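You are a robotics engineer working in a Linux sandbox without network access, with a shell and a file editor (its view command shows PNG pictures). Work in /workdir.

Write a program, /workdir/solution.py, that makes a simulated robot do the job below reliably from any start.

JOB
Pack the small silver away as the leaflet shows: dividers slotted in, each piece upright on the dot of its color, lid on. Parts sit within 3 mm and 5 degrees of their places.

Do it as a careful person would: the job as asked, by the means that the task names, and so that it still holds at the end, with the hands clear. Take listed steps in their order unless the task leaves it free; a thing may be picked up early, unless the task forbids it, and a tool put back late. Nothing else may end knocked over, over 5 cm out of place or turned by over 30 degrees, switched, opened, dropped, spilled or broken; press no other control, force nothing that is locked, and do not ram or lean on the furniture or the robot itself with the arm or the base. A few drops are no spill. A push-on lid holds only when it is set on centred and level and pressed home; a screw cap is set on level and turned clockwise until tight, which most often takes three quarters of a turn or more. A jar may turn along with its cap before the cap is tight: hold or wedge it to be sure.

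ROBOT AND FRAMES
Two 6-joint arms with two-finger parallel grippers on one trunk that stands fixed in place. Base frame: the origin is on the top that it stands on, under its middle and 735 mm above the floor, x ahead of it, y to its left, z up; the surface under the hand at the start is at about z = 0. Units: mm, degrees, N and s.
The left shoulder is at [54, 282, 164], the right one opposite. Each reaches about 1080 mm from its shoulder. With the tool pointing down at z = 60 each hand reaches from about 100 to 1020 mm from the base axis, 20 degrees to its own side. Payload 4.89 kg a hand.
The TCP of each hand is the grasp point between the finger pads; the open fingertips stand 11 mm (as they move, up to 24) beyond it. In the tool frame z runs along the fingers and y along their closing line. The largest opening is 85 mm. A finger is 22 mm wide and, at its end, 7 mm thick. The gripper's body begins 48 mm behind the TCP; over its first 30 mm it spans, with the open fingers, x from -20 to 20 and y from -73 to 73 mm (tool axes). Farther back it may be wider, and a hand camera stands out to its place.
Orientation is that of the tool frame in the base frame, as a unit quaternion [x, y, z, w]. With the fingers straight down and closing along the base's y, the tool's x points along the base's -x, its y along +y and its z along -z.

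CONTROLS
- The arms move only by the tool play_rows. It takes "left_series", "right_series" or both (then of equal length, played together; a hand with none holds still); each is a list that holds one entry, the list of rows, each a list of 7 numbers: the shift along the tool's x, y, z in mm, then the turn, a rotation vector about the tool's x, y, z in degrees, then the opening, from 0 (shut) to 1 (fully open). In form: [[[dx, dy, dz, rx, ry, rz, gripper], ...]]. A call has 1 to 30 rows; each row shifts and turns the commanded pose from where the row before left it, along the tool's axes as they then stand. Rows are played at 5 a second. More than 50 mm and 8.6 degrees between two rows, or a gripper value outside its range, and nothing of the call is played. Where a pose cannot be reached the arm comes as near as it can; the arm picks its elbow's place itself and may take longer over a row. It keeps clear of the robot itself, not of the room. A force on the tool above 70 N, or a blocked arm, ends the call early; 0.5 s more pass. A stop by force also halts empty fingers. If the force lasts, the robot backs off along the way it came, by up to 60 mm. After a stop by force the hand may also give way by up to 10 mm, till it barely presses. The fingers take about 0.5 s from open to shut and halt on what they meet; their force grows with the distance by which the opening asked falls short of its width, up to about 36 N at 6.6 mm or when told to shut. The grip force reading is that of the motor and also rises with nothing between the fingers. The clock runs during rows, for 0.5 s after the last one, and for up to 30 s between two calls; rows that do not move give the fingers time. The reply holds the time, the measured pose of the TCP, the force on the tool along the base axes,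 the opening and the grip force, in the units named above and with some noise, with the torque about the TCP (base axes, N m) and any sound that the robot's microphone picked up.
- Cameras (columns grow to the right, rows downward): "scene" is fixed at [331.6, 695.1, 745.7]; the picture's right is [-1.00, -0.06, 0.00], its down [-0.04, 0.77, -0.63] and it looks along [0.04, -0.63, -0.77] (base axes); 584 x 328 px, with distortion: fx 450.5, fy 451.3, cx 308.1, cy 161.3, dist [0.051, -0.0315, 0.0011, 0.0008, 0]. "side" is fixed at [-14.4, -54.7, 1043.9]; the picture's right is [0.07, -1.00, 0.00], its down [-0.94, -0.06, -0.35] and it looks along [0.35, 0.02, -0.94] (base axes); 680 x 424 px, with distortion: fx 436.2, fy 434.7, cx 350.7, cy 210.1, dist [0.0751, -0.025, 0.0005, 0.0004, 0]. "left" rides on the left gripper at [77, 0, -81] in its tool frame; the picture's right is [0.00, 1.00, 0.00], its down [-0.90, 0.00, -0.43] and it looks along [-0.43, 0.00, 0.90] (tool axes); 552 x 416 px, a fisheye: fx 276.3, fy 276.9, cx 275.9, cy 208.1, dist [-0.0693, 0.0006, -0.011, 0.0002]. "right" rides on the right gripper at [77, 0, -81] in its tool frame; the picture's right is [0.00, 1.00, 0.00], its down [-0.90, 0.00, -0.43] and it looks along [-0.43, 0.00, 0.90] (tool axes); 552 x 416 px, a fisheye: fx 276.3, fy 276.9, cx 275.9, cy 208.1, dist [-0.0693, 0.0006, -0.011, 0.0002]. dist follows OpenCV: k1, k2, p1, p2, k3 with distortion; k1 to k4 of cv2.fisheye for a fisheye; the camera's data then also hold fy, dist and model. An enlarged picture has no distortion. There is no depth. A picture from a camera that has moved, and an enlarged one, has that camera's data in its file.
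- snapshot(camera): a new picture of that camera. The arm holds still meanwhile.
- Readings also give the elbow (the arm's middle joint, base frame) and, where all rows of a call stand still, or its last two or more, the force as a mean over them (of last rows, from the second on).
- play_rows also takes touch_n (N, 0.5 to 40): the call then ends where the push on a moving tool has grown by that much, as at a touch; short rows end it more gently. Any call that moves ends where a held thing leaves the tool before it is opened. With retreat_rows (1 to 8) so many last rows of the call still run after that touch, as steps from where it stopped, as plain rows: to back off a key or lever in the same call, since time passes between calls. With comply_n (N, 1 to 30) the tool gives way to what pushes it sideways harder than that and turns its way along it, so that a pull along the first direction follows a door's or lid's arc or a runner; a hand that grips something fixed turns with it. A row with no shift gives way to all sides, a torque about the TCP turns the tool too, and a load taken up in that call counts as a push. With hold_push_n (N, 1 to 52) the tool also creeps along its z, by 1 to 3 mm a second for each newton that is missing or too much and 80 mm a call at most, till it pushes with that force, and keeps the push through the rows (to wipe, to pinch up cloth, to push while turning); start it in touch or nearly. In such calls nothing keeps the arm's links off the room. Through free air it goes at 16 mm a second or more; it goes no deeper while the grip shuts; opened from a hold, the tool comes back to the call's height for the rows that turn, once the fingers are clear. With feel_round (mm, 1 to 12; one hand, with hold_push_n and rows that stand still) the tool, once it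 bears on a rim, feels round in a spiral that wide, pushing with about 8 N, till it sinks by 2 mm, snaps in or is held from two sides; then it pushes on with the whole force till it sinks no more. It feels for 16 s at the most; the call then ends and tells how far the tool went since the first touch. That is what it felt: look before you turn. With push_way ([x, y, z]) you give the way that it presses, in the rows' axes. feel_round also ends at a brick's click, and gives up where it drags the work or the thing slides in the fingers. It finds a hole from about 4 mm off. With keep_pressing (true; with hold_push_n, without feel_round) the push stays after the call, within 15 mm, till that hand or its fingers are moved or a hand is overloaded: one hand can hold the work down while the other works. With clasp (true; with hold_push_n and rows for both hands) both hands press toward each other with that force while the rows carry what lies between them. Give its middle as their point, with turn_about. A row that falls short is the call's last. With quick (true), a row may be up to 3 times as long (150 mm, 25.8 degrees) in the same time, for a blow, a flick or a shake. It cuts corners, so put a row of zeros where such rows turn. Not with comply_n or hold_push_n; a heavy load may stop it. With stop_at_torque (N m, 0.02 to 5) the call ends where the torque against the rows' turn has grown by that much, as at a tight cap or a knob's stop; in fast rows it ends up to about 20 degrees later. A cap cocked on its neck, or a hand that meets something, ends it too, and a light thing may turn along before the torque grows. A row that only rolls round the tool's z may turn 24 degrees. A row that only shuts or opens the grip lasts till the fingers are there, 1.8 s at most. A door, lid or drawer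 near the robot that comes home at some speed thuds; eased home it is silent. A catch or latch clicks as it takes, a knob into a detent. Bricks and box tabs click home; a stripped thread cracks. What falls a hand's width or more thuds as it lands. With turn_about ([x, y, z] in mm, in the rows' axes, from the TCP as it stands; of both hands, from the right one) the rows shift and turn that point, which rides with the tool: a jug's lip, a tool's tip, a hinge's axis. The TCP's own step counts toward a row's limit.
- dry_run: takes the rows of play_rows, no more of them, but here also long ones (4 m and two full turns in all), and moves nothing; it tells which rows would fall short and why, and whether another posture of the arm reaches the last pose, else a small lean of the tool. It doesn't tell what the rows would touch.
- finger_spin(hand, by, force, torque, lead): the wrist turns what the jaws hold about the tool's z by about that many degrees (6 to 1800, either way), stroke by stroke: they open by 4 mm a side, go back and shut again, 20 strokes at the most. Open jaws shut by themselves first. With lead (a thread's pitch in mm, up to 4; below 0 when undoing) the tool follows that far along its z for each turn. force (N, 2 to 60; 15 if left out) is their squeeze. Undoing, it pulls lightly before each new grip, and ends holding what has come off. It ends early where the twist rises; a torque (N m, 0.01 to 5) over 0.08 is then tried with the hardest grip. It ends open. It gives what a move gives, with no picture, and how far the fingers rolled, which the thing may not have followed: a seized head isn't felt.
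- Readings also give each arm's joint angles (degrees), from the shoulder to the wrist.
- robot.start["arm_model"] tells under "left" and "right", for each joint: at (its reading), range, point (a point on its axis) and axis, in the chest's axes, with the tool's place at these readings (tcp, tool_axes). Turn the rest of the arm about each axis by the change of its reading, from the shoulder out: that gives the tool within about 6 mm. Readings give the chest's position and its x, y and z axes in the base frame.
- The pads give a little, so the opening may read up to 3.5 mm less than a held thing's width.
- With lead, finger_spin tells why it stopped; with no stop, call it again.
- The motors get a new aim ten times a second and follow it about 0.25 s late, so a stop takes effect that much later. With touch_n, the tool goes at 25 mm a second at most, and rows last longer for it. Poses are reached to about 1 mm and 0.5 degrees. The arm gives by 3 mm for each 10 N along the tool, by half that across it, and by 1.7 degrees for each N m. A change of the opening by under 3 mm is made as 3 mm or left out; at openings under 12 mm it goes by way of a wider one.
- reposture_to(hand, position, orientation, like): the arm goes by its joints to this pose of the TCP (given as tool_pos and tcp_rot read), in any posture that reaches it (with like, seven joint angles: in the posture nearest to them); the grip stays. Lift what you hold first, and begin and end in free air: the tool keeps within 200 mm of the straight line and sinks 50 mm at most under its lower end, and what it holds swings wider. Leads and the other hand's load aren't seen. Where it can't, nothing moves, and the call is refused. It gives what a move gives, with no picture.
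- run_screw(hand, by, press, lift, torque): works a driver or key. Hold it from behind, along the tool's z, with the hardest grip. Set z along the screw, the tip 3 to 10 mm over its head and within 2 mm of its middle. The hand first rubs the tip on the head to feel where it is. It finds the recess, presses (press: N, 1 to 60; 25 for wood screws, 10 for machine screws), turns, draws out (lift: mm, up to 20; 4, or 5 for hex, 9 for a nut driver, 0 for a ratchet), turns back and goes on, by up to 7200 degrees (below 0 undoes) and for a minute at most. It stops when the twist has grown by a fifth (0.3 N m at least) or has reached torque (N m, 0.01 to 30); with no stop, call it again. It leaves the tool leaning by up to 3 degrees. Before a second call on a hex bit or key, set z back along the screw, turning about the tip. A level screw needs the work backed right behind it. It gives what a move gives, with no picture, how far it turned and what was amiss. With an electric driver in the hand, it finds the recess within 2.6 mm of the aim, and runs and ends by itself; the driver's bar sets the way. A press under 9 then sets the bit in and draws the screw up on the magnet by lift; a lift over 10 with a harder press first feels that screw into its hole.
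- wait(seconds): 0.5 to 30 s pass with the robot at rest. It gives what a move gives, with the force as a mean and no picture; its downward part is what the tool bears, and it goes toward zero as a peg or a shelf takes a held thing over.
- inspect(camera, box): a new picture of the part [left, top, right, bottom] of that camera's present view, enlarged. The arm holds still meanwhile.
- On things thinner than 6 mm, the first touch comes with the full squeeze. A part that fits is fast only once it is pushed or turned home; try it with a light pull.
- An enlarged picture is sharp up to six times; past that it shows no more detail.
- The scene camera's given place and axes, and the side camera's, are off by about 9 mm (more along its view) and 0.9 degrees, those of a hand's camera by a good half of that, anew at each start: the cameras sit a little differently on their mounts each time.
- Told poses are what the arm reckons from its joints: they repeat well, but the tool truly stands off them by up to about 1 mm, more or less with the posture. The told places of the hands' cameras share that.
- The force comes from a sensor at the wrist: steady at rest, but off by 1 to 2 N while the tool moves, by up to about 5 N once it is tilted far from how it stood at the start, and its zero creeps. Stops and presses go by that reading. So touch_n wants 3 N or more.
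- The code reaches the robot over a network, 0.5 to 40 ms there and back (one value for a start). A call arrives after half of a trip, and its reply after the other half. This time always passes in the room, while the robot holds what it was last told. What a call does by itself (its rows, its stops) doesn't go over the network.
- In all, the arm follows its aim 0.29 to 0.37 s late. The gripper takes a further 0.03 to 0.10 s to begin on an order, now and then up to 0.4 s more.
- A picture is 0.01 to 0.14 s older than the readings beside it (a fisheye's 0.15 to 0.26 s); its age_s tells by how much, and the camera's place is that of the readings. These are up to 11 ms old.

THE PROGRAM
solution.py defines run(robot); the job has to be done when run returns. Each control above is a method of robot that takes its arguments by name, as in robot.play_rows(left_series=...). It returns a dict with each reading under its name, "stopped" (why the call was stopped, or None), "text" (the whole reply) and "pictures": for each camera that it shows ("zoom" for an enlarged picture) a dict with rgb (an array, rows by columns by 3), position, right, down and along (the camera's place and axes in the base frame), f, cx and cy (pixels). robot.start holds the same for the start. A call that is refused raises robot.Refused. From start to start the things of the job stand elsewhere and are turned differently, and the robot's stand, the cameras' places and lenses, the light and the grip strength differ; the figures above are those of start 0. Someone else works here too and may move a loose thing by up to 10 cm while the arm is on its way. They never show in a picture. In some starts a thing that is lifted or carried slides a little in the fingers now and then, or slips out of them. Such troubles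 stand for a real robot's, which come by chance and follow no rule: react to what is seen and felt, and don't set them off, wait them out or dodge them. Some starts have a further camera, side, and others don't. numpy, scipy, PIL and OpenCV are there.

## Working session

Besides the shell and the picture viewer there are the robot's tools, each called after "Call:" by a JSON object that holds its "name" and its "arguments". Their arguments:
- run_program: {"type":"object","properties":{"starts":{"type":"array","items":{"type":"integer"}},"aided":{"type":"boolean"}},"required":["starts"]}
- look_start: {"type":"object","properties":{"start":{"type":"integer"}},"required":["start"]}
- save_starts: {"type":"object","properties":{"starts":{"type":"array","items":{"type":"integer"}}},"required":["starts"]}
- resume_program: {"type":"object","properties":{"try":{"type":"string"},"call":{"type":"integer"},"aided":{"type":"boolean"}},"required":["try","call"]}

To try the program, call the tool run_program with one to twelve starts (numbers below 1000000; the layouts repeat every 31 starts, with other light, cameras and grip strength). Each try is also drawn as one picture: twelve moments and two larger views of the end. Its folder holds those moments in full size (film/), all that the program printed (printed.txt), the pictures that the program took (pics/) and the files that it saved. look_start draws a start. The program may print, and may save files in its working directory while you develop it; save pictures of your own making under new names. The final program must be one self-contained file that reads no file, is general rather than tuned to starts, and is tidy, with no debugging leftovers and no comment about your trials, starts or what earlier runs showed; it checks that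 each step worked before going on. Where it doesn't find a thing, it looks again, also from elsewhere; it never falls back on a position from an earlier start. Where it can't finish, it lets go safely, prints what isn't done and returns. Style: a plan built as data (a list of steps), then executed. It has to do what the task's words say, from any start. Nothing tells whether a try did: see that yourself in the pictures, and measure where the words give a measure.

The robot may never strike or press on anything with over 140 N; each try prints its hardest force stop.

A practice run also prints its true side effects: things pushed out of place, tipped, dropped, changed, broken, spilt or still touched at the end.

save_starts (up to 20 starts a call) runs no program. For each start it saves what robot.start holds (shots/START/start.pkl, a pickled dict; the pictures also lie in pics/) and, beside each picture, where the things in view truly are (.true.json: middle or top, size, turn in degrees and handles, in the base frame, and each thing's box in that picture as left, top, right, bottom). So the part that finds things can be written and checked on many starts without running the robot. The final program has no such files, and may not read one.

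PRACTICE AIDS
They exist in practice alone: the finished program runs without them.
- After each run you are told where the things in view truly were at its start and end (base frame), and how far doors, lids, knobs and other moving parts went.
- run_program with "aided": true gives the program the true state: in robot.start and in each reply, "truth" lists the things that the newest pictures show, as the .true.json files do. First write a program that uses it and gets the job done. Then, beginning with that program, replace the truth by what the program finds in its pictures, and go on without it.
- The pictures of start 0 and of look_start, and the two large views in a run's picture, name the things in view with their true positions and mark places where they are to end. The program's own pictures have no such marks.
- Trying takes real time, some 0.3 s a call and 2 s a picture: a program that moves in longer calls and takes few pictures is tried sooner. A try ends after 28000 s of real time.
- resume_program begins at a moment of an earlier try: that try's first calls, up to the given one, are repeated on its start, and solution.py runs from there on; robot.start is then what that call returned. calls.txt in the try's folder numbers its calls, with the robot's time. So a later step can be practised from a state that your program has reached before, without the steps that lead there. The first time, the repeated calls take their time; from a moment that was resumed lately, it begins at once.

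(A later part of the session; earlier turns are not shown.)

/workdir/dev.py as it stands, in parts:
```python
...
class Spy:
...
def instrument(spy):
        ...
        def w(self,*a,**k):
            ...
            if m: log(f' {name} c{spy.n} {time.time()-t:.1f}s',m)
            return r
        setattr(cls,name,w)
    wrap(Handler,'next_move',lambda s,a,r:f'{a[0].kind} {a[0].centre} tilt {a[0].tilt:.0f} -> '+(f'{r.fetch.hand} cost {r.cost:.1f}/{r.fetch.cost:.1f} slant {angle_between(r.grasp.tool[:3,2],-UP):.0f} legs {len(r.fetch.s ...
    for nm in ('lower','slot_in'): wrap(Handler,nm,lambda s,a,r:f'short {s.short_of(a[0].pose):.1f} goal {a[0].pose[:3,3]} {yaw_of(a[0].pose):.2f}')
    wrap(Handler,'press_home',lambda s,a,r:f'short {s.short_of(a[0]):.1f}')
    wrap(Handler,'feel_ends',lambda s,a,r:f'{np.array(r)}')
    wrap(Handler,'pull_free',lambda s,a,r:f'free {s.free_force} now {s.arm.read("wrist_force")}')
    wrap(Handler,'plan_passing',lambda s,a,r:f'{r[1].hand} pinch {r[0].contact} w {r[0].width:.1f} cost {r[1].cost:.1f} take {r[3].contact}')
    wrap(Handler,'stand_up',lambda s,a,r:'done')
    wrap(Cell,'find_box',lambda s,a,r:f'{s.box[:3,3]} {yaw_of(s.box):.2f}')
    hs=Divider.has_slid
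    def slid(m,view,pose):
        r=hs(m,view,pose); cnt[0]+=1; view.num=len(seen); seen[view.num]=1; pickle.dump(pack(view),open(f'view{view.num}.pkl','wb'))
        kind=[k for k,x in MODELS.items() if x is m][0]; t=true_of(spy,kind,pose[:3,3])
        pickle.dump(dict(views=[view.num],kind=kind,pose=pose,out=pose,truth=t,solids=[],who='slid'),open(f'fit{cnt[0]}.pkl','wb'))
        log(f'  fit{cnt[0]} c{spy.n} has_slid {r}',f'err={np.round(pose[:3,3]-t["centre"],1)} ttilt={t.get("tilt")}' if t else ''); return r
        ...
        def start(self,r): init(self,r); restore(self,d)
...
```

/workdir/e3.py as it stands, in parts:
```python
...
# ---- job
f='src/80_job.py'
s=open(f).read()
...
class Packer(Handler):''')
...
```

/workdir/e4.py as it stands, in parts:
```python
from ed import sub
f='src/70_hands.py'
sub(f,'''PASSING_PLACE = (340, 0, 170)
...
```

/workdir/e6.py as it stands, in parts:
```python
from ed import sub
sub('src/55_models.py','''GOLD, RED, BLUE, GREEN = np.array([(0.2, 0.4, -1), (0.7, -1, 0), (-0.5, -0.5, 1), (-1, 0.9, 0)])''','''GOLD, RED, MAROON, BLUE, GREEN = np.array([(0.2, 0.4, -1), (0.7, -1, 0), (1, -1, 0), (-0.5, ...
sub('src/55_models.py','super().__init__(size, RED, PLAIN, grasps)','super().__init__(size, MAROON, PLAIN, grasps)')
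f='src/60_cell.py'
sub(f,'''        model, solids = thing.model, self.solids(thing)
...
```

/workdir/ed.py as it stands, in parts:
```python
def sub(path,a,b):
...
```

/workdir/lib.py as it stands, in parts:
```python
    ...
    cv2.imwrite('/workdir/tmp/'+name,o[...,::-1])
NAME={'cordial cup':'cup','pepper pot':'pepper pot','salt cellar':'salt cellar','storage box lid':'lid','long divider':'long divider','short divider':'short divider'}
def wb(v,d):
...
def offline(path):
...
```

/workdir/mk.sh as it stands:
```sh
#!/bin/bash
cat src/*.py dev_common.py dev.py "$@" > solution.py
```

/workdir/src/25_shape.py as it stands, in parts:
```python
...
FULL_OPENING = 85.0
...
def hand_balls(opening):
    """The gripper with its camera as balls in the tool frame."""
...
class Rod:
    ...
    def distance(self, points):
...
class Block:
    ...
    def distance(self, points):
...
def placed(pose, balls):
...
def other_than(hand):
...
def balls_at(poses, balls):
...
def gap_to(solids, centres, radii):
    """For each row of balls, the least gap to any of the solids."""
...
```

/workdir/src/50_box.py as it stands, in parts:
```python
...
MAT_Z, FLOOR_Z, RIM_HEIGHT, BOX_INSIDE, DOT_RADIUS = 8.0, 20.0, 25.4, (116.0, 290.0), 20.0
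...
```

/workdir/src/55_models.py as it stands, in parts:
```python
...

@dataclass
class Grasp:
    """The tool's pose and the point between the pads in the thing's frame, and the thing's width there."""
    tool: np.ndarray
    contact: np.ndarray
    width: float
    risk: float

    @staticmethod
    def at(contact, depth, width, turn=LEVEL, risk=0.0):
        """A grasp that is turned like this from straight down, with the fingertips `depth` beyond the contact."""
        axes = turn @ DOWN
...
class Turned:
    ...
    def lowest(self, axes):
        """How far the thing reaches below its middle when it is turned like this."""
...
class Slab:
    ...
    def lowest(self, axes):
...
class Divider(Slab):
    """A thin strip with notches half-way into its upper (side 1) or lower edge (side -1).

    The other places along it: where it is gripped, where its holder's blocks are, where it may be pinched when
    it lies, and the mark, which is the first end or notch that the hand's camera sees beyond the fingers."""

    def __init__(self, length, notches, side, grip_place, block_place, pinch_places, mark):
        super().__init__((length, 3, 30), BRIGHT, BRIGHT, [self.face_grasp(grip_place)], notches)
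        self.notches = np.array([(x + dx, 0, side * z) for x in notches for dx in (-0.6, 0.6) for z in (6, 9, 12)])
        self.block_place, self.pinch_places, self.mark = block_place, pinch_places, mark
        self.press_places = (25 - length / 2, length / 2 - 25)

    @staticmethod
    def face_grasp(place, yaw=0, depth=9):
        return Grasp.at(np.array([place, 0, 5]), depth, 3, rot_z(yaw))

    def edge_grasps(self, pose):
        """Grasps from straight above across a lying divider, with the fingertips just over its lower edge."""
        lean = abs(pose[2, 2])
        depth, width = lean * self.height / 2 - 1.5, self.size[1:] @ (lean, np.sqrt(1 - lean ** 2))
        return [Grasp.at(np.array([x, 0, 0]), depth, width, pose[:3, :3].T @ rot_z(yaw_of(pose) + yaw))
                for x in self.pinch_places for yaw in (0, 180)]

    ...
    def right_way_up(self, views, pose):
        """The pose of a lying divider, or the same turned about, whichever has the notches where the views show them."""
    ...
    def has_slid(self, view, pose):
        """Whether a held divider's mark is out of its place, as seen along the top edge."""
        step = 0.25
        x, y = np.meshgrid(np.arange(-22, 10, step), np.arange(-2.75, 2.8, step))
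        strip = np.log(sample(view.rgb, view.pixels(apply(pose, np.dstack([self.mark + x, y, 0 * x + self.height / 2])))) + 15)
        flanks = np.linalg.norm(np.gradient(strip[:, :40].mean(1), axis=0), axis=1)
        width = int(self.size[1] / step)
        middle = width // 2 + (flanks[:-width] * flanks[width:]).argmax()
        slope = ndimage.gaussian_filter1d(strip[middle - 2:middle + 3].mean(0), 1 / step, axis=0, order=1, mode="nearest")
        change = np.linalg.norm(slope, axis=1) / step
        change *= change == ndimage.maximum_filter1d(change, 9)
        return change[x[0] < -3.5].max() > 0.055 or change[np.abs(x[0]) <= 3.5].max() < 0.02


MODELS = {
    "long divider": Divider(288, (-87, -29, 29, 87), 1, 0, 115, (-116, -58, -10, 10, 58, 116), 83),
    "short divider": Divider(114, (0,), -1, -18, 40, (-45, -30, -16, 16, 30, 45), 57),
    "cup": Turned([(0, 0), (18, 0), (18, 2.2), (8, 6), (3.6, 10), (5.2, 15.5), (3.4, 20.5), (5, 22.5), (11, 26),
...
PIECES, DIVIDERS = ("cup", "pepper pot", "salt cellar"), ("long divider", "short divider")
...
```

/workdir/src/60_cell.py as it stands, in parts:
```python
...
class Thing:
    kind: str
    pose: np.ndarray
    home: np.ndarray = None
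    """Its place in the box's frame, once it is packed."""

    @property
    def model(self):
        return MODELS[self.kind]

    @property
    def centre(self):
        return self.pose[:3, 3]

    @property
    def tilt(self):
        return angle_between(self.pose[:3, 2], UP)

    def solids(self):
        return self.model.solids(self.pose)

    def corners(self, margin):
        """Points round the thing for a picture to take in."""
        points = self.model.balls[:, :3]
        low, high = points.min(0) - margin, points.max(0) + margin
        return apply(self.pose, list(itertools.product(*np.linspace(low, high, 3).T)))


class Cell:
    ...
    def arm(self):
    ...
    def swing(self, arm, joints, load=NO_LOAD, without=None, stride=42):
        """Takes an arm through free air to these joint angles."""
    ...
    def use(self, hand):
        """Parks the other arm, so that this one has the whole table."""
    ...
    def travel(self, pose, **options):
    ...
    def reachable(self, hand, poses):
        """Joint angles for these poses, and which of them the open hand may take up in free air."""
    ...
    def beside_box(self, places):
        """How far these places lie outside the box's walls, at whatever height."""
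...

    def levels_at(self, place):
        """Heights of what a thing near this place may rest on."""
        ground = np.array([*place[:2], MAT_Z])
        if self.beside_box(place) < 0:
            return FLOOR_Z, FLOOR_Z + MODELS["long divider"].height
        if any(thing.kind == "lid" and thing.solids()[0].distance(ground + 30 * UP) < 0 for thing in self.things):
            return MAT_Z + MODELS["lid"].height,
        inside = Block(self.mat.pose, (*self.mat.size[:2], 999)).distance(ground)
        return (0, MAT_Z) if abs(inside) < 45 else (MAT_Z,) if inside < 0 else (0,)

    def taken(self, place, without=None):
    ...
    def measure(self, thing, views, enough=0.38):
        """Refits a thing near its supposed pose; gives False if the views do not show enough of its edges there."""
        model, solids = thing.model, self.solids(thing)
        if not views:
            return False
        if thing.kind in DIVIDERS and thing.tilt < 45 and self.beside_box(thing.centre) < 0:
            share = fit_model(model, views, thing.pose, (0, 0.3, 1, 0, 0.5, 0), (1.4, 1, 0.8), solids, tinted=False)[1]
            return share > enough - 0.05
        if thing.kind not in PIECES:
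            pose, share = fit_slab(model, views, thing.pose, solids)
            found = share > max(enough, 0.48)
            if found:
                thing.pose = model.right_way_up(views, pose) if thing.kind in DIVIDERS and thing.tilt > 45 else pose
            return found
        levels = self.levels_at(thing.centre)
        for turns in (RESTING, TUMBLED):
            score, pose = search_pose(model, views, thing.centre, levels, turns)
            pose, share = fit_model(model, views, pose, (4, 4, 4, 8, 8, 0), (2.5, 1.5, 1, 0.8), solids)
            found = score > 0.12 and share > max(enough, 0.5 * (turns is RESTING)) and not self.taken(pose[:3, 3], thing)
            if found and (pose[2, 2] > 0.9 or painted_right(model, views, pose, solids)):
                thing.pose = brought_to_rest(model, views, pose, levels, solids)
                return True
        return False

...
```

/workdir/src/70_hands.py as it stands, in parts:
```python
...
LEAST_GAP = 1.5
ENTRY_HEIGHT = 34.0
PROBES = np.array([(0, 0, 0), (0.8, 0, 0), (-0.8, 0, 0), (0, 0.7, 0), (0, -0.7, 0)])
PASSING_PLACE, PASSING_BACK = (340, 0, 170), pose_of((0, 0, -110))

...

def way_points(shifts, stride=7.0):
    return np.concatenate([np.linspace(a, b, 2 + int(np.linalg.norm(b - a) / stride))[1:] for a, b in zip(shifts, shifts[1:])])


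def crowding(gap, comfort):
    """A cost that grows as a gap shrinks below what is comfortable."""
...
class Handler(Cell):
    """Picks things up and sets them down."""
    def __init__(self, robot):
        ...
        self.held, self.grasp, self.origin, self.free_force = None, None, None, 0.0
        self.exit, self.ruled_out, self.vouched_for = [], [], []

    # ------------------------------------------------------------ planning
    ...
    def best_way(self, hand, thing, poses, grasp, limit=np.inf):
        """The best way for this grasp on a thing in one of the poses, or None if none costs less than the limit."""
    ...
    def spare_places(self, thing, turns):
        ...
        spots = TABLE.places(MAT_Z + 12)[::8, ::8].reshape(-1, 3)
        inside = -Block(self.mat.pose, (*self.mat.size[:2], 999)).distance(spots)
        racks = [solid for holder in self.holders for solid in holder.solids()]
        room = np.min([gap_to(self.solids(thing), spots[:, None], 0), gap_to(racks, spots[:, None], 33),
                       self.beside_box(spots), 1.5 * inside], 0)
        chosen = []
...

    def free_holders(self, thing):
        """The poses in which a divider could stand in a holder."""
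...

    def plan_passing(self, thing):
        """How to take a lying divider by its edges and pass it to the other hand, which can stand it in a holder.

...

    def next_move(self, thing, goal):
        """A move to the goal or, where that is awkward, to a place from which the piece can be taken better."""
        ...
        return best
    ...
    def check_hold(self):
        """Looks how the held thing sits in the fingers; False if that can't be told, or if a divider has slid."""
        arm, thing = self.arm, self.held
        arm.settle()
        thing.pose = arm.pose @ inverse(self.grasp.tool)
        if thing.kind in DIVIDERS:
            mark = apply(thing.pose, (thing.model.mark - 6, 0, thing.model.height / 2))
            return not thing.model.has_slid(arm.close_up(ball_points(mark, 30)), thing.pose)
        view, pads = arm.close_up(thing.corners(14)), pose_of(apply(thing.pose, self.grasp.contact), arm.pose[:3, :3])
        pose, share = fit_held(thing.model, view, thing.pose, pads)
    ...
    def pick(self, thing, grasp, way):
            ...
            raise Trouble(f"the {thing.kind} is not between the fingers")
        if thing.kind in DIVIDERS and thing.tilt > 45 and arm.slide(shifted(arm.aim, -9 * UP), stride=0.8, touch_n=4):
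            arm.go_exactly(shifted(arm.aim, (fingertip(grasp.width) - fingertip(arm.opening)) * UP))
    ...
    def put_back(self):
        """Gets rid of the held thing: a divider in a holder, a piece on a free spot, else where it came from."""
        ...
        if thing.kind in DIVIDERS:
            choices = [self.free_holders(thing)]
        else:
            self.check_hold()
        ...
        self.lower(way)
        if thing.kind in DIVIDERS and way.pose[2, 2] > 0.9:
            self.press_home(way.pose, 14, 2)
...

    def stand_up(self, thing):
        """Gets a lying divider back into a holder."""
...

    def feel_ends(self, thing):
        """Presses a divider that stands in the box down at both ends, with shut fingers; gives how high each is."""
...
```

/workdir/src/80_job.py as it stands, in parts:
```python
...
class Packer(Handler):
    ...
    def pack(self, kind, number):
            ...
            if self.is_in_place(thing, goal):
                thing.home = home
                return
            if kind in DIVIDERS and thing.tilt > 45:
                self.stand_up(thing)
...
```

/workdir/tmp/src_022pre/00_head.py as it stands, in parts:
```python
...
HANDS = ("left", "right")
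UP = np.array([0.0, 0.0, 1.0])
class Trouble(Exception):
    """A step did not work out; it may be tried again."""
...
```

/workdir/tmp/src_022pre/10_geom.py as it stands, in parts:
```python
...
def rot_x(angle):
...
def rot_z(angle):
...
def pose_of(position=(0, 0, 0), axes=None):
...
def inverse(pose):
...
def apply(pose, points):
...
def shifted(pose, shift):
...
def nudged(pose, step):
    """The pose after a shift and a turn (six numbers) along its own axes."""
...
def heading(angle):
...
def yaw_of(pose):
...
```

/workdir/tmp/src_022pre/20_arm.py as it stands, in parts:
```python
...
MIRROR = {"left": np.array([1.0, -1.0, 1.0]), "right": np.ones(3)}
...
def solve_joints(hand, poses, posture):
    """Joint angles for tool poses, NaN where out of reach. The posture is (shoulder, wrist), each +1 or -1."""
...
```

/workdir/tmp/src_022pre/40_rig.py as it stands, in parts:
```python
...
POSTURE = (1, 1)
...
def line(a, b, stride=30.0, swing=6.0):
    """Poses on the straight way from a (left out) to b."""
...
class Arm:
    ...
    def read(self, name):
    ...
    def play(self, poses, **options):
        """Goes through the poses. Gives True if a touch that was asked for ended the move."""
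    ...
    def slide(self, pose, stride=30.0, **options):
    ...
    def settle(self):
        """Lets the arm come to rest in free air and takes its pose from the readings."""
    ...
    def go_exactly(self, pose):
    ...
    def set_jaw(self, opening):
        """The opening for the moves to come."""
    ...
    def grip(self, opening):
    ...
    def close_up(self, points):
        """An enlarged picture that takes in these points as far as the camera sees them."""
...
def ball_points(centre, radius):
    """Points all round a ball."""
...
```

View /workdir/tmp/a.png

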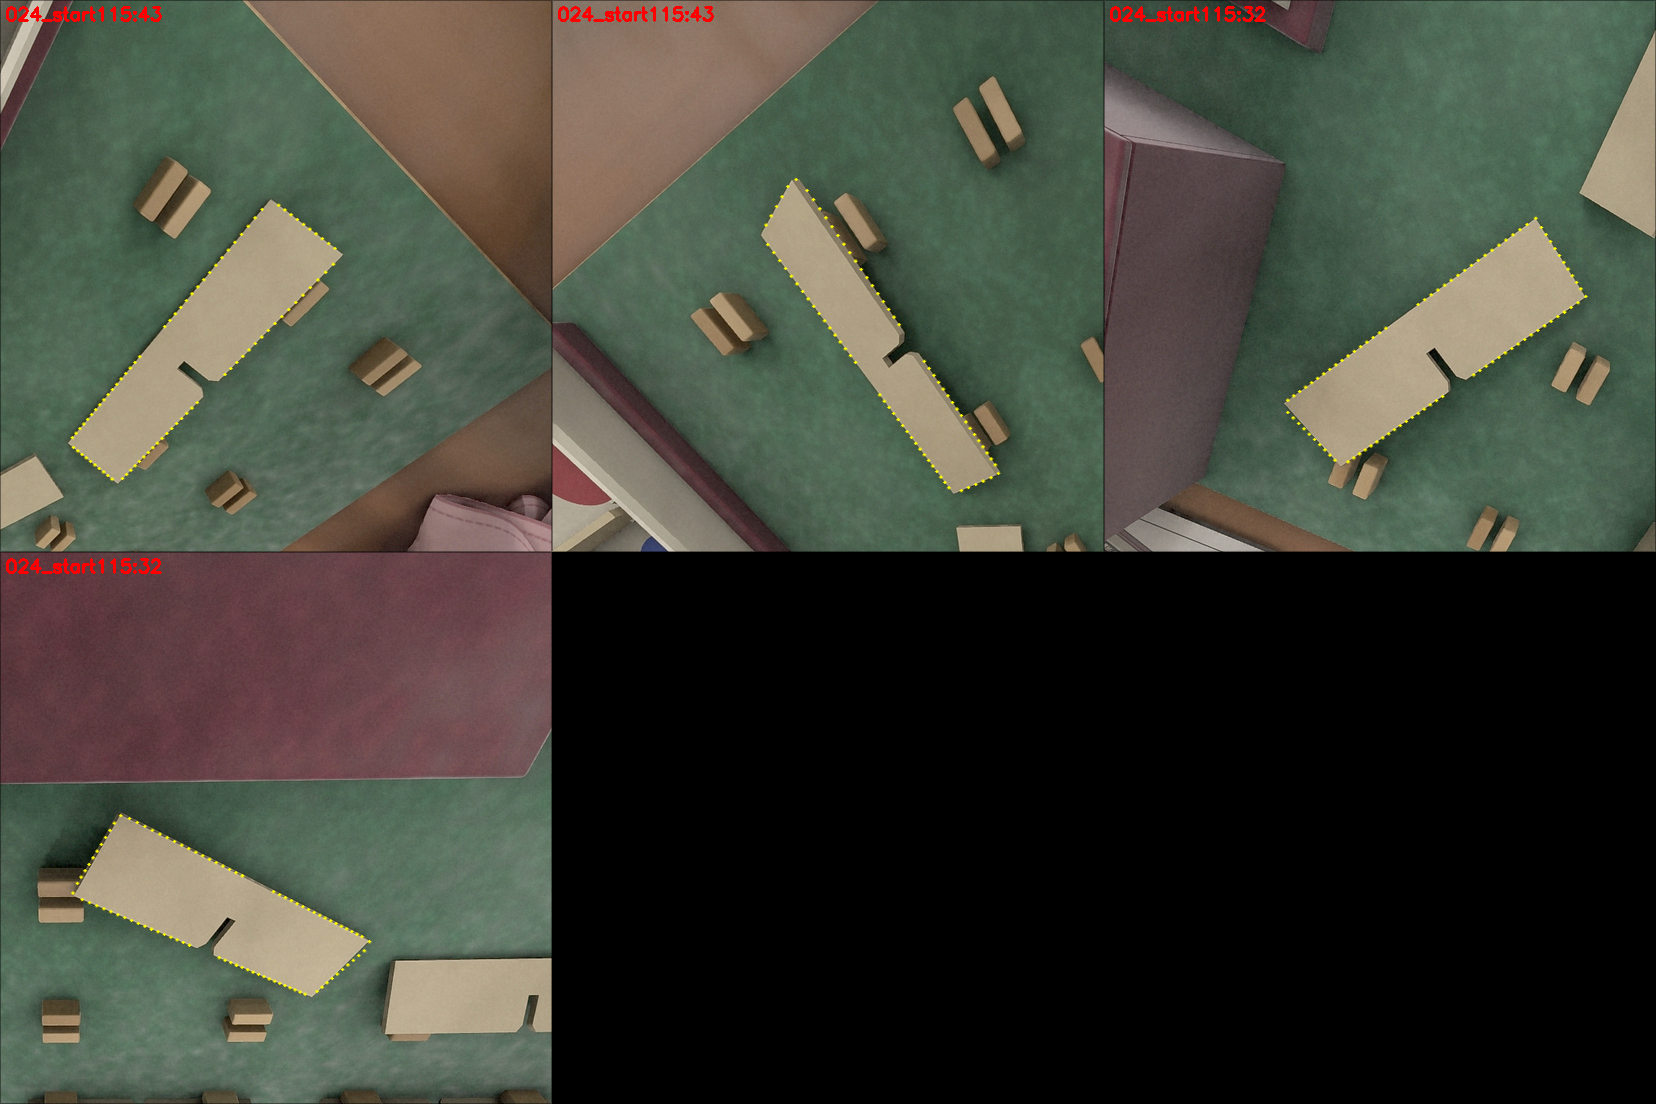

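```bash
cd /workdir && cat > t26.py <<'E'
from lib import *
c=offline('runs/024_start115/state571.pkl')
for thing in c.things:
    if thing.kind=='short divider' and thing.tilt>45:
        model=thing.model; self=c
        for hand, side in zip(HANDS, (1, -1)):
            taker = other_than(hand)
            pinches = [(pinch, self.best_way(hand, thing, [thing.pose], pinch, 45)) for pinch in model.edge_grasps(thing.pose)]
            grasps = [model.face_grasp(place, yaw, 5) for place in model.pinch_places for yaw in (0, 180)]
            grasps = [(grasp, self.best_way(taker, thing, self.free_holders(thing), grasp, 45)) for grasp in grasps]
            print(hand,[(p.contact[0],w and round(w.cost,1)) for p,w in pinches]); print('  ',[(p.contact[0],w and round(w.cost,1)) for p,w in grasps])
            for (pinch, fetch), (grasp, bring), symmetry in itertools.product(pinches, grasps, model.symmetries):
                pose, span = pose_of(PASSING_PLACE, rot_x(45 * side)) @ symmetry, abs(pinch.contact[0] - grasp.contact[0])
                if fetch and bring and span > 55:
                    joints, fine = zip(*[self.reachable(who, np.array([tool, tool @ PASSING_BACK])) for who, tool in ((hand, pose @ pinch.tool), (taker, pose @ grasp.tool))])
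                    print('     ',pinch.contact[0],grasp.contact[0],(pose @ pinch.tool)[:3, 2],fine,joints[0][0].round(),joints[1][0].round())
E
python3 t26.py
```

```text
left [(np.int64(-45), None), (np.int64(-45), None), (np.int64(-30), None), (np.int64(-30), None), (np.int64(-16), None), (np.int64(-16), None), (np.int64(16), np.float64(6.4)), (np.int64(16), None), (np.int64(30), None), (np.int64(30), None), (np.int64(45), None), (np.int64(45), None)]
   [(np.int64(-45), np.float64(5.0)), (np.int64(-45), np.float64(5.0)), (np.int64(-30), np.float64(5.0)), (np.int64(-30), np.float64(5.0)), (np.int64(-16), np.float64(1.6)), (np.int64(-16), np.float64(1.5)), (np.int64(16), np.float64(1.5)), (np.int64(16), np.float64(1.6)), (np.int64(30), np.float64(5.0)), (np.int64(30), np.float64(5.0)), (np.int64(45), np.float64(5.0)), (np.int64(45), np.float64(5.0))]
      16 -45 [-0.   -0.96 -0.28] (array([False, False]), array([ True,  True])) [  7.  13. 148. 183.  18.  22.] [ 21. -12. 143. 150.  49.  28.]
      16 -45 [0.   0.28 0.96] (array([False, False]), array([ True, False])) [ 48.  77.  68. -23. 101. -49.] [  16.   -2.  133.  146.   47. -158.]
      16 -45 [-0.   -0.96 -0.28] (array([False, False]), array([ True, False])) [  7.  13. 148. 183.  18.  22.] [  21.  -12.  143.  150.   49. -152.]
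      16 -45 [0.   0.28 0.96] (array([False, False]), array([ True,  True])) [ 48.  77.  68. -23. 101. -49.] [ 16.  -2. 133. 146.  47.  22.]
right [(np.int64(-45), None), (np.int64(-45), None), (np.int64(-30), None), (np.int64(-30), None), (np.int64(-16), np.float64(2.8)), (np.int64(-16), np.float64(3.0)), (np.int64(16), np.float64(5.2)), (np.int64(16), np.float64(5.4)), (np.int64(30), None), (np.int64(30), None), (np.int64(45), None), (np.int64(45), None)]
   [(np.int64(-45), np.float64(4.8)), (np.int64(-45), np.float64(4.8)), (np.int64(-30), np.float64(4.8)), (np.int64(-30), np.float64(4.8)), (np.int64(-16), np.float64(1.3)), (np.int64(-16), np.float64(1.3)), (np.int64(16), np.float64(1.3)), (np.int64(16), np.float64(1.3)), (np.int64(30), np.float64(4.8)), (np.int64(30), np.float64(4.8)), (np.int64(45), np.float64(4.8)), (np.int64(45), np.float64(4.8))]
      -16 45 [-0.   -0.28  0.96] (array([False, False]), array([ True,  True])) [ 48.  77.  68. -23. 101. 131.] [ 16.  -2. 133. 146.  47.  22.]
      -16 45 [ 0.    0.96 -0.28] (array([False, False]), array([ True, False])) [   7.   13.  148.  184.   18. -156.] [  21.  -12.  143.  150.   49. -152.]
      -16 45 [-0.   -0.28  0.96] (array([False, False]), array([ True, False])) [ 48.  77.  68. -23. 101. 131.] [  16.   -2.  133.  146.   47. -158.]
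      -16 45 [ 0.    0.96 -0.28] (array([False, False]), array([ True,  True])) [   7.   13.  148.  184.   18. -156.] [ 21. -12. 143. 150.  49.  28.]
      -16 45 [-0.   -0.28  0.96] (array([False, False]), array([ True,  True])) [ 48.  77.  68. -23. 101. -49.] [ 16.  -2. 133. 146.  47.  22.]
      -16 45 [ 0.    0.96 -0.28] (array([False, False]), array([ True, False])) [  7.  13. 148. 184.  18.  24.] [  21.  -12.  143.  150.   49. -152.]
      -16 45 [-0.   -0.28  0.96] (array([False, False]), array([ True, False])) [ 48.  77.  68. -23. 101. -49.] [  16.   -2.  133.  146.   47. -158.]
      -16 45 [ 0.    0.96 -0.28] (array([False, False]), array([ True,  True])) [  7.  13. 148. 184.  18.  24.] [ 21. -12. 143. 150.  49.  28.]
      16 -45 [-0.   -0.28  0.96] (array([False, False]), array([ True,  True])) [ 46.  78.  64. -26. 101. 133.] [ 21. -12. 143. 150.  49.  28.]
      16 -45 [ 0.    0.96 -0.28] (array([False, False]), array([ True, False])) [   8.   12.  153.  189.   18. -154.] [  16.   -2.  133.  146.   47. -158.]
      16 -45 [-0.   -0.28  0.96] (array([False, False]), array([ True, False])) [ 46.  78.  64. -26. 101. 133.] [  21.  -12.  143.  150.   49. -152.]
      16 -45 [ 0.    0.96 -0.28] (array([False, False]), array([ True,  True])) [   8.   12.  153.  189.   18. -154.] [ 16.  -2. 133. 146.  47.  22.]
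      16 -45 [-0.   -0.28  0.96] (array([False, False]), array([ True,  True])) [ 46.  78.  64. -26. 101. -47.] [ 21. -12. 143. 150.  49.  28.]
      16 -45 [ 0.    0.96 -0.28] (array([False, False]), array([ True, False])) [  8.  12. 153. 189.  18.  26.] [  16.   -2.  133.  146.   47. -158.]
      16 -45 [-0.   -0.28  0.96] (array([False, False]), array([ True, False])) [ 46.  78.  64. -26. 101. -47.] [  21.  -12.  143.  150.   49. -152.]
      16 -45 [ 0.    0.96 -0.28] (array([False, False]), array([ True,  True])) [  8.  12. 153. 189.  18.  26.] [ 16.  -2. 133. 146.  47.  22.]
left [(np.int64(-45), None), (np.int64(-45), None), (np.int64(-30), None), (np.int64(-30), None), (np.int64(-16), np.float64(1.7)), (np.int64(-16), np.float64(2.2)), (np.int64(16), None), (np.int64(16), None), (np.int64(30), None), (np.int64(30), None), (np.int64(45), None), (np.int64(45), None)]
   [(np.int64(-45), np.float64(5.0)), (np.int64(-45), np.float64(5.0)), (np.int64(-30), np.float64(5.0)), (np.int64(-30), np.float64(5.0)), (np.int64(-16), np.float64(1.6)), (np.int64(-16), np.float64(1.5)), (np.int64(16), np.float64(1.5)), (np.int64(16), np.float64(1.6)), (np.int64(30), np.float64(5.0)), (np.int64(30), np.float64(5.0)), (np.int64(45), np.float64(5.0)), (np.int64(45), np.float64(5.0))]
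      -16 45 [-0.09 -0.67 -0.74] (array([ True,  True]), array([ True,  True])) [ 19.  -8. 135. 137.  49.  21.] [ 16.  -2. 133. 146.  47.  22.]
      -16 45 [0.09 0.74 0.67] (array([False, False]), array([ True, False])) [ 55.  75.  48. -17. 120. -63.] [  21.  -12.  143.  150.   49. -152.]
      -16 45 [-0.09 -0.67 -0.74] (array([ True,  True]), array([ True, False])) [ 19.  -8. 135. 137.  49.  21.] [  16.   -2.  133.  146.   47. -158.]
      -16 45 [0.09 0.74 0.67] (array([False, False]), array([ True,  True])) [ 55.  75.  48. -17. 120. -63.] [ 21. -12. 143. 150.  49.  28.]
      -16 45 [-0.09 -0.67 -0.74] (array([ True, False]), array([ True,  True])) [  19.   -8.  135.  137.   49. -159.] [ 16.  -2. 133. 146.  47.  22.]
      -16 45 [0.09 0.74 0.67] (array([False, False]), array([ True, False])) [ 55.  75.  48. -17. 120. 117.] [  21.  -12.  143.  150.   49. -152.]
      -16 45 [-0.09 -0.67 -0.74] (array([ True, False]), array([ True, False])) [  19.   -8.  135.  137.   49. -159.] [  16.   -2.  133.  146.   47. -158.]
      -16 45 [0.09 0.74 0.67] (array([False, False]), array([ True,  True])) [ 55.  75.  48. -17. 120. 117.] [ 21. -12. 143. 150.  49.  28.]
right [(np.int64(-45), None), (np.int64(-45), None), (np.int64(-30), None), (np.int64(-30), None), (np.int64(-16), np.float64(1.9)), (np.int64(-16), np.float64(1.9)), (np.int64(16), None), (np.int64(16), None), (np.int64(30), None), (np.int64(30), None), (np.int64(45), None), (np.int64(45), None)]
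   [(np.int64(-45), np.float64(4.8)), (np.int64(-45), np.float64(4.8)), (np.int64(-30), np.float64(4.8)), (np.int64(-30), np.float64(4.8)), (np.int64(-16), np.float64(1.3)), (np.int64(-16), np.float64(1.3)), (np.int64(16), np.float64(1.3)), (np.int64(16), np.float64(1.3)), (np.int64(30), np.float64(4.8)), (np.int64(30), np.float64(4.8)), (np.int64(45), np.float64(4.8)), (np.int64(45), np.float64(4.8))]
      -16 45 [-0.09 -0.74  0.67] (array([False, False]), array([ True,  True])) [ 54.  75.  48. -13. 111. 115.] [ 16.  -2. 133. 146.  47.  22.]
      -16 45 [ 0.09  0.67 -0.74] (array([ True,  True]), array([ True, False])) [  20.   -6.  138.  155.   53. -150.] [  21.  -12.  143.  150.   49. -152.]
      -16 45 [-0.09 -0.74  0.67] (array([False, False]), array([ True, False])) [ 54.  75.  48. -13. 111. 115.] [  16.   -2.  133.  146.   47. -158.]
      -16 45 [ 0.09  0.67 -0.74] (array([ True,  True]), array([ True,  True])) [  20.   -6.  138.  155.   53. -150.] [ 21. -12. 143. 150.  49.  28.]
      -16 45 [-0.09 -0.74  0.67] (array([False, False]), array([ True,  True])) [ 54.  75.  48. -13. 111. -65.] [ 16.  -2. 133. 146.  47.  22.]
      -16 45 [ 0.09  0.67 -0.74] (array([ True,  True]), array([ True, False])) [ 20.  -6. 138. 155.  53.  30.] [  21.  -12.  143.  150.   49. -152.]
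      -16 45 [-0.09 -0.74  0.67] (array([False, False]), array([ True, False])) [ 54.  75.  48. -13. 111. -65.] [  16.   -2.  133.  146.   47. -158.]
      -16 45 [ 0.09  0.67 -0.74] (array([ True,  True]), array([ True,  True])) [ 20.  -6. 138. 155.  53.  30.] [ 21. -12. 143. 150.  49.  28.]
```

```bash
cd /workdir && ls runs/024_start115 | grep -v pkl; python3 -c "
from PIL import Image
im=Image.open('runs/024_start115/film/11_1234s.png'); print(im.size)"
```

```text
calls.txt
film
film.png
log.txt
pics
printed.txt
solution.py
(640, 400)
```

View /workdir/runs/024_start115/film/11_1234s.png

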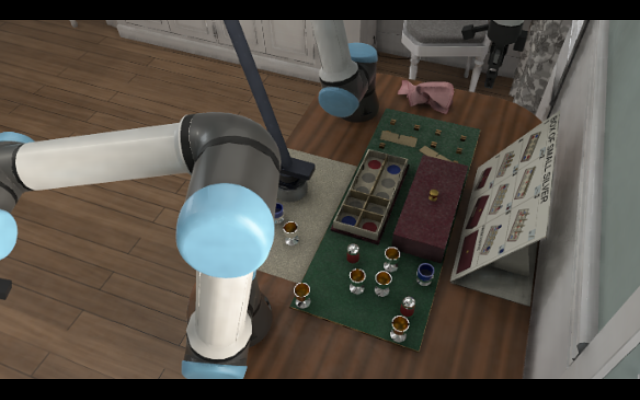

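```bash
cd /workdir && grep -H "left the tool" runs/*/printed.txt | grep -v STOP | cut -c1-120 | head -30; grep -H " held " runs/0[12]*/log.txt | grep -v "mv=0.0" | awk '{split($0,a,"mv="); split(a[2],b,"[/ ]"); if (b[1]>2.5||b[2]>3) print}' | cut -c1-170 | head -40
```

```text
runs/019_start4/printed.txt:pack cup 5 of 6: the left arm was stopped in row 13 (left hand): the held thing left the too
runs/021_start14/printed.txt:pack salt cellar 1 of 2: the left arm was stopped in row 8 (left hand): the held thing left
runs/021_start15/printed.txt:pack long divider 1 of 1: the right arm was stopped in row 8 (right hand): the held thing l
runs/021_start15/printed.txt:pack long divider 1 of 1: the right arm was stopped in row 12 (right hand): the held thing 
runs/021_start5/printed.txt:pack short divider 1 of 4: the right arm was stopped in row 6 (right hand): the held thing l
runs/021_start5/printed.txt:pack short divider 4 of 4: the left arm was stopped in row 10 (left hand): the held thing le
runs/024_start115/printed.txt:pack short divider 1 of 4: the right arm was stopped in row 9 (right hand): the held thing
runs/024_start115/printed.txt:pack short divider 1 of 4: the right arm was stopped in row 7 (right hand): the held thing
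runs/023_start15/log.txt:  fit47 c538 held cup sh=0.90 at=[205.3 -10.8 114.1] mv=6.1/0.7 t=0.7 y=120.3 err=[-0.7  0.2  3.1] tt=0
runs/023_start5/log.txt:  fit69 c658 held cup sh=0.93 at=[204.8 106.5 112.5] mv=8.0/0.5 t=0.5 y=119.8 err=[-1.2  3.5 -2.5] tt=7
runs/024_start101/log.txt:  fit113 c1050 held salt cellar sh=0.76 at=[205.4 -68.6 114.4] mv=0.9/3.7 t=3.9 y=45.2 err=[ 0.4  1.4 -0.6] tt=0
runs/024_start104/log.txt:  fit130 c995 held lid sh=0.39 at=[239.9  45.9 157.7] mv=4.9/8.1 t=8.3 y=-89.6 err=[ 3.2 -0.1 -0.5] tt=0
runs/024_start104/log.txt:  fit131 c998 held lid sh=0.71 at=[229.   46.6 158.8] mv=5.2/8.1 t=8.1 y=-90.2 err=[-0.3 -0.3 -0.4] tt=8
runs/024_start112/log.txt:  fit52 c578 held cup sh=0.81 at=[206.3  45.4 122. ] mv=2.6/0.3 t=0.5 y=135.0 err=[ 1.3 -0.6  1. ] tt=0
runs/024_start112/log.txt:  fit59 c623 held cup sh=0.59 at=[268.4  43.2 114.3] mv=8.1/1.0 t=0.9 y=135.2 err=[ 2.4 -2.8  9.3] tt=0
runs/024_start112/log.txt:  fit60 c626 held cup sh=0.93 at=[262.9  49.4 111. ] mv=9.4/2.3 t=2.2 y=134.8 err=[-0.1  0.4  1. ] tt=1
runs/024_start112/log.txt:  fit129 c994 held lid sh=0.68 at=[235.1  46.7 154.4] mv=3.4/3.8 t=0.5 y=-86.5 err=[ 0.2 -0.3  0.4] tt=0
runs/024_start114/log.txt:  fit95 c841 held salt cellar sh=0.84 at=[205.1 -68.6 116.2] mv=1.5/3.3 t=3.1 y=44.8 err=[ 1.1  1.4 -0.8] tt=0
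```

```bash
cd /workdir && cp -r src tmp/src_024 && python3 - <<'E'
from ed import sub
f='src/55_models.py'
sub(f,'''    The other places along it: where it is gripped, where its holder's blocks are, where it may be pinched when
    it lies, and the mark, which is the first end or notch that the hand's camera sees beyond the fingers."""

    def __init__(self, length, notches, side, grip_place, block_place, pinch_places, mark):
''','''    The other places along it: where it is gripped, where its holder's blocks are, and the mark, which is the first
    end or notch that the hand's camera sees through the slit between the fingers."""
    STANDING_TILT, SLIT_REACH = 22, 7.3

    def __init__(self, length, notches, side, grip_place, block_place, mark):
''')
sub(f,'''        self.block_place, self.pinch_places, self.mark = block_place, pinch_places, mark
        self.press_places = (25 - length / 2, length / 2 - 25)
''','''        self.block_place, self.mark = block_place, mark
        self.pinch_places = np.linspace(12 - length / 2, length / 2 - 12, 1 + 2 * (length // 18))
        self.press_places = (25 - length / 2, length / 2 - 25)
''')
sub(f,'''rot_z(yaw_of(pose) + yaw))
                for x in''','''rot_z(yaw_of(pose) + yaw), abs(x) / 60)
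                for x in''')
sub(f,'''        """Whether a held divider's mark is out of its place, as seen along the top edge."""
        step = 0.25
''','''        """Whether a held divider's mark is seen to be out of its place along the top edge."""
        if abs(apply(inverse(pose), view.eye)[1]) > self.SLIT_REACH:
            return False
        step = 0.25
''')
sub(f,'Divider(288, (-87, -29, 29, 87), 1, 0, 115, (-116, -58, -10, 10, 58, 116), 83)','Divider(288, (-87, -29, 29, 87), 1, 0, 115, 83)')
sub(f,'Divider(114, (0,), -1, -18, 40, (-45, -30, -16, 16, 30, 45), 57)','Divider(114, (0,), -1, -18, 40, 57)')

f='src/60_cell.py'
sub(f,'''    def solids(self):
        return self.model.solids(self.pose)
''','''    @property
    def is_fallen_divider(self):
        return self.kind in DIVIDERS and self.tilt > Divider.STANDING_TILT

    def solids(self):
        return self.model.solids(self.pose)
''')
sub(f,'''        if thing.kind in DIVIDERS and thing.tilt < 45 and self.beside_box(thing.centre) < 0:''','''        if thing.kind in DIVIDERS and not thing.is_fallen_divider and self.beside_box(thing.centre) < 0:''')
sub(f,'''            found = share > max(enough, 0.48)
            if found:
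                thing.pose = model.right_way_up(views, pose) if thing.kind in DIVIDERS and thing.tilt > 45 else pose
            return found
''','''            if share < max(enough, 0.48):
                return False
            thing.pose = pose
            if thing.is_fallen_divider:
                thing.pose = model.right_way_up(views, pose)
            return True
''')

f='src/70_hands.py'
s=open(f).read()
a=s.index('    def plan_passing'); b=s.index('    def next_move')
s=s[:a]+'''    def clear_places(self, thing):
        """Poses near where it lay in which a pinched divider has most room to fall flat on the mat."""
        (x, y, _), axes = self.origin[:3, 3], self.origin[:3, :3]
        poses = np.array([pose_of((x, y, MAT_Z + thing.model.lowest(axes)) + step * heading(way), rot_z(yaw) @ axes)
                          for step in (15, 30, 50, 80) for way in range(0, 360, 30) for yaw in (-15, 0, 15)])
        room = gap_to(self.solids(thing), balls_at(poses, thing.model.balls), 0)
        room = np.minimum(room, self.within_mat(poses[:, :3, 3]) - 20)
        return [poses[k] for k in np.argsort(-room)[:4] if room[k] > 2]

    def pinches(self, thing):
        """The grasps across a fallen divider that a hand can get to, each with its way, the easiest first."""
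        found = [(pinch, self.best_way(hand, thing, [thing.pose], pinch, 45))
                 for hand in HANDS for pinch in thing.model.edge_grasps(thing.pose)]
        return sorted(((pinch, way) for pinch, way in found if way), key=lambda entry: entry[1].cost)

    def meeting_cost(self, giver, giving, taking):
        """How awkward it is for the two hands to meet at these tool poses."""
        joints, fine = zip(*[self.reachable(hand, np.array([tool, tool @ PASSING_BACK]))
                             for hand, tool in ((giver, giving), (other_than(giver), taking))])
        a, b = (placed(tool, hand_balls(PASSING_OPENING)) for tool in (giving, taking))
        gap = (cdist(a[:, :3], b[:, :3]) - a[:, 3:] - b[:, 3]).min()
        return np.abs(joints)[..., 5].sum() / 150 + crowding(gap - 8, 25) if np.all(fine) else np.inf

    def plan_passing(self, thing, pinches):
        """The best way to pass a pinched divider to the other hand, which can stand it in a holder, or None."""
        model, holders, pairs, best = thing.model, self.free_holders(thing), [], None
        for taker, place, yaw in itertools.product(HANDS, model.pinch_places[::2], (0, 180)):
            grasp = model.face_grasp(place, yaw, 5)
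            bring = self.best_way(taker, thing, holders, grasp, 45)
            pairs += [(fetch.cost + bring.cost + abs(abs(pinch.contact[0] - place) - 90) / 12, pinch, fetch, grasp)
                      for pinch, fetch in pinches if bring and fetch.hand != taker and abs(pinch.contact[0] - place) > 55]
        for cost, pinch, fetch, grasp in sorted(pairs, key=lambda pair: pair[0])[:150]:
            lean = rot_x(-MIRROR[fetch.hand][1] * thing.tilt / 2)
            pose = min(pose_of(PASSING_PLACE, lean) @ model.symmetries, key=lambda pose: (pose @ pinch.tool)[2, 2])
            cost += self.meeting_cost(fetch.hand, pose @ pinch.tool, pose @ grasp.tool)
            if cost < (best.cost if best else np.inf):
                best = Passing(pinch, fetch, pose, grasp, cost)
        return best

'''+s[b:]
a=s.index('    def stand_up'); b=s.index('    def feel_ends')
s=s[:a]+'''    def pass_over(self, pose, grasp):
        """Holds a divider out in this pose and lets the other hand take it."""
        giver, taker, thing = self.arm, self.arm.other, self.held
        self.travel(pose @ self.grasp.tool, load=placed(inverse(self.grasp.tool), thing.model.balls), without=thing, stride=25)
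        giver.go_exactly(pose @ self.grasp.tool)
        thing.pose = pose
        taker.set_jaw(PASSING_OPENING)
        self.swing(taker, solve_joints(taker.hand, pose @ grasp.tool @ PASSING_BACK, POSTURE)[0])
        taker.settle()
        try:
            arrived = not taker.slide(pose @ grasp.tool, stride=4, touch_n=5)
            if not (arrived and 1 < taker.grip(0) < 12):
                raise Trouble(f"the {taker.hand} hand missed the {thing.kind}")
            self.hand, self.grasp = taker.hand, grasp
        finally:
            empty = self.arm.other
            empty.grip(FULL_OPENING / 2)
            empty.slide(empty.aim @ PASSING_BACK, stride=8)
        self.use(taker.hand)

    def stand_up(self, thing):
        """Gets a fallen divider back into a holder or, if it lies too awkwardly for that, flat on a free spot."""
        pinches = self.pinches(thing)
        if not pinches:
            raise Trouble(f"no way to take the fallen {thing.kind}")
        passing = self.plan_passing(thing, pinches)
        if passing is None:
            self.pick(thing, *pinches[0])
        else:
            self.pick(thing, passing.pinch, passing.fetch)
            self.pass_over(passing.pose, passing.grasp)
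        self.put_back()

'''+s[b:]
open(f,'w').write(s)
sub(f,'PASSING_PLACE, PASSING_BACK = (340, 0, 170), pose_of((0, 0, -110))','PASSING_PLACE, PASSING_BACK, PASSING_OPENING = (340, 0, 170), pose_of((0, 0, -110)), 36.0')
sub(f,'''def way_points(''','''@dataclass
class Passing:
    """The first hand's grasp on a divider and its way there, the divider's pose as it is passed, the second grasp."""
    pinch: Grasp
    fetch: Way
    pose: np.ndarray
    grasp: Grasp
    cost: float


def way_points(''')
sub(f,'''        inside = -Block(self.mat.pose, (*self.mat.size[:2], 999)).distance(spots)
        racks''','''        racks''')
sub(f,'self.beside_box(spots), 1.5 * inside], 0)','self.beside_box(spots), 1.5 * self.within_mat(spots)], 0)')
sub(f,'if thing.kind in DIVIDERS and thing.tilt > 45 and arm.slide','if thing.is_fallen_divider and arm.slide')
sub(f,'''            choices = [self.free_holders(thing)]
''','''            choices = [self.free_holders(thing), self.clear_places(thing)]
''')
sub(f,'''        if thing.kind in DIVIDERS and way.pose[2, 2] > 0.9:''','''        if thing.kind in DIVIDERS and way.pose[2, 2] > 0.99:''')
sub(f,'''            return not thing.model.has_slid(arm.close_up(ball_points(mark, 30)), thing.pose)
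''','''            slid = self.slides < BELIEVED_SLIDES and thing.model.has_slid(arm.close_up(ball_points(mark, 30)), thing.pose)
            self.slides += slid
            return not slid
''')
sub(f,'''        self.exit, self.ruled_out, self.vouched_for = [], [], []
''','''        self.exit, self.ruled_out, self.vouched_for, self.slides = [], [], [], 0
''')
sub(f,'''ENTRY_HEIGHT = 34.0
''','''ENTRY_HEIGHT = 34.0
BELIEVED_SLIDES = 3
''')
sub(f,'''        """Looks how the held thing sits in the fingers; False if that can't be told, or if a divider has slid."""
''','''        """Looks how the held thing sits in the fingers; False if that can't be told, or if a divider has slid.

        A divider that seems to slide time after time is left to the sense of touch."""
''')
f='src/60_cell.py'
sub(f,'''    def levels_at(self, place):''','''    def within_mat(self, places):
        """How far these places lie inside the mat's edge, at whatever height."""
        return -Block(self.mat.pose, (*self.mat.size[:2], 999)).distance(places)

    def levels_at(self, place):''')
sub(f,'''        inside = Block(self.mat.pose, (*self.mat.size[:2], 999)).distance(ground)
        return (0, MAT_Z) if abs(inside) < 45 else (MAT_Z,) if inside < 0 else (0,)
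''','''        inside = self.within_mat(ground)
        return (0, MAT_Z) if abs(inside) < 45 else (MAT_Z,) if inside > 0 else (0,)
''')
f='src/80_job.py'
sub(f,'''                thing.home = home
                return
            if kind in DIVIDERS and thing.tilt > 45:''','''                thing.home, self.slides = home, 0
                return
            if thing.is_fallen_divider:''')
sub('dev.py','''lambda s,a,r:f'{r[1].hand} pinch {r[0].contact} w {r[0].width:.1f} cost {r[1].cost:.1f} take {r[3].contact}')''','''lambda s,a,r:f'tilt {a[0].tilt:.0f} pinches {len(a[1])} '+(f'{r.fetch.hand} pinch {r.pinch.contact[0]:.0f} w {r.pinch.width:.1f} cost {r.fetch.cost:.1f}/{r.cost:.1f} take {r.grasp.contact[0]:.0f}' if r else 'NO PLAN'))''')
E
cat > t26.py <<'E'
from lib import *
import time
c=offline('runs/024_start115/state571.pkl')
S=[t for t in c.things if t.is_fallen_divider]
def show(t):
    t0=time.time(); P=c.pinches(t); r=P and c.plan_passing(t,P); c.origin=t.pose
    print(f'{t.kind} tilt {t.tilt:.0f} pinches {len(P)}',f'{r.fetch.hand} pinch {r.pinch.contact[0]:.0f} w {r.pinch.width:.1f} cost {r.fetch.cost:.1f}/{r.cost:.1f} take {r.grasp.contact[0]:.0f}' if r else 'NO PLAN',round(time.time()-t0,1),[p[:3,3].round() for p in c.clear_places(t)][:2])
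for t in S: show(t)
t=S[0]
for tilt in (30,45,55,62,75,105,125,135,150):
    ax=rot_x(tilt); t.pose=pose_of((240,298,8+t.model.lowest(ax)),ax); show(t)
c=offline('runs/024_start115/state157.pkl'); t=[t for t in c.things if t.kind=='long divider'][0]
for tilt,y in ((62,240),(118,240),(90,220),(90,232),(90,282),(90,295),(-62,274),(-118,274)):
    ax=rot_x(-tilt); t.pose=pose_of((315,y,8+t.model.lowest(ax)),ax); show(t)
E
python3 t26.py
```

```text
short divider tilt 119 pinches 11 right pinch -15 w 27.8 cost 2.4/10.2 take 45 1.0 [array([281., 233.,  17.]), array([215., 287.,  17.])]
short divider tilt 87 pinches 20 left pinch -15 w 30.1 cost 1.5/10.4 take 45 1.3 [array([343., 251.,  15.]), array([361., 253.,  15.])]
short divider tilt 30 pinches 11 NO PLAN 1.0 [array([214., 283.,  22.]), array([240., 283.,  22.])]
short divider tilt 45 pinches 11 NO PLAN 1.0 [array([280., 229.,  20.]), array([232., 285.,  20.])]
short divider tilt 55 pinches 11 right pinch 15 w 26.3 cost 3.6/18.1 take -45 1.0 [array([280., 229.,  18.]), array([232., 285.,  18.])]
short divider tilt 62 pinches 11 right pinch -15 w 27.9 cost 3.7/13.7 take 45 1.0 [array([280., 229.,  16.]), array([280., 229.,  16.])]
short divider tilt 75 pinches 11 right pinch 15 w 29.8 cost 3.6/11.8 take -45 1.0 [array([280., 229.,  13.]), array([280., 229.,  13.])]
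short divider tilt 105 pinches 11 right pinch 15 w 29.8 cost 3.6/11.2 take -45 1.1 [array([280., 229.,  13.]), array([280., 229.,  13.])]
short divider tilt 125 pinches 11 right pinch 15 w 26.3 cost 3.8/11.6 take -45 1.4 [array([280., 229.,  18.]), array([240., 348.,  18.])]
short divider tilt 135 pinches 11 NO PLAN 1.3 [array([200., 229.,  20.]), array([280., 229.,  20.])]
short divider tilt 150 pinches 11 NO PLAN 1.2 [array([200., 229.,  22.]), array([227., 290.,  22.])]
long divider tilt 62 pinches 40 right pinch 0 w 27.9 cost 0.9/3.6 take 82 2.9 [array([308., 227.,  16.]), array([322., 227.,  16.])]
long divider tilt 118 pinches 40 right pinch 0 w 27.9 cost 0.9/2.7 take -82 2.8 [array([308., 227.,  16.]), array([322., 227.,  16.])]
long divider tilt 90 pinches 0 NO PLAN 0.7 [array([302., 228.,  10.]), array([328., 228.,  10.])]
long divider tilt 90 pinches 6 right pinch 0 w 30.0 cost 5.0/6.7 take -82 2.4 [array([272., 257.,  10.]), array([330., 258.,  10.])]
long divider tilt 90 pinches 3 right pinch 0 w 30.0 cost 1.2/2.9 take -82 1.9 [array([272., 257.,  10.]), array([330., 256.,  10.])]
long divider tilt 90 pinches 3 right pinch 0 w 30.0 cost 2.1/3.8 take -82 1.8 [array([302., 288.,  10.]), array([328., 288.,  10.])]
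long divider tilt 62 pinches 55 left pinch 0 w 27.9 cost 0.3/2.5 take 82 3.2 [array([322., 287.,  16.]), array([308., 287.,  16.])]
long divider tilt 118 pinches 55 left pinch 8 w 27.9 cost 0.8/1.7 take -82 3.5 [array([322., 287.,  16.]), array([308., 287.,  16.])]
```

```bash
cd /workdir && cat > drop.py <<'E'


# ======== injected drops (development only)
DROP_KINDS=DIVIDERS; LAST_STEP=6; DROP_P=1.0
_leave=Handler.leave; _dropped=set(); _rng=[]; _step=[None]
def leave(self):
    t=self.held; arm=self.arm
    if not _rng: _rng.append(np.random.default_rng(int(abs(self.robot.start['left_tool_pos'][0])*10+time.time())%100000))
    r=_rng[0]
    if t is not None and t.kind in DROP_KINDS and self.exit and _step[0] not in _dropped and sys._getframe(1).f_code.co_name=='pick' and not t.is_fallen_divider:
        _dropped.add(_step[0])
        if r.random()<DROP_P:
            h=r.uniform(35,80); goal=shifted(arm.aim,h*UP); arm.play(line(arm.aim,goal,7))
            goal=nudged(goal,(r.normal(0,3),r.normal(0,2),0,r.normal(0,2),r.normal(0,7)*(1 if t.model.radius<100 else 0.4),r.normal(0,2)))
            arm.play(line(arm.aim,goal,7)); arm.grip(self.grasp.width+r.uniform(5,12)); arm.dropped=True
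            raise Trouble(f'INJECTED drop from {h:.0f}')
    _leave(self)
Handler.leave=leave
_co=Packer.carry_out
def _carry(self,step): _step[0]=step.name; return _co(self,step)
Packer.carry_out=_carry
_mp=make_plan
def make_plan(): return _mp()[:LAST_STEP]+_mp()[-1:]
E
./mk.sh drop.py && python3 -c "import solution"
```

```text
(no output)
```

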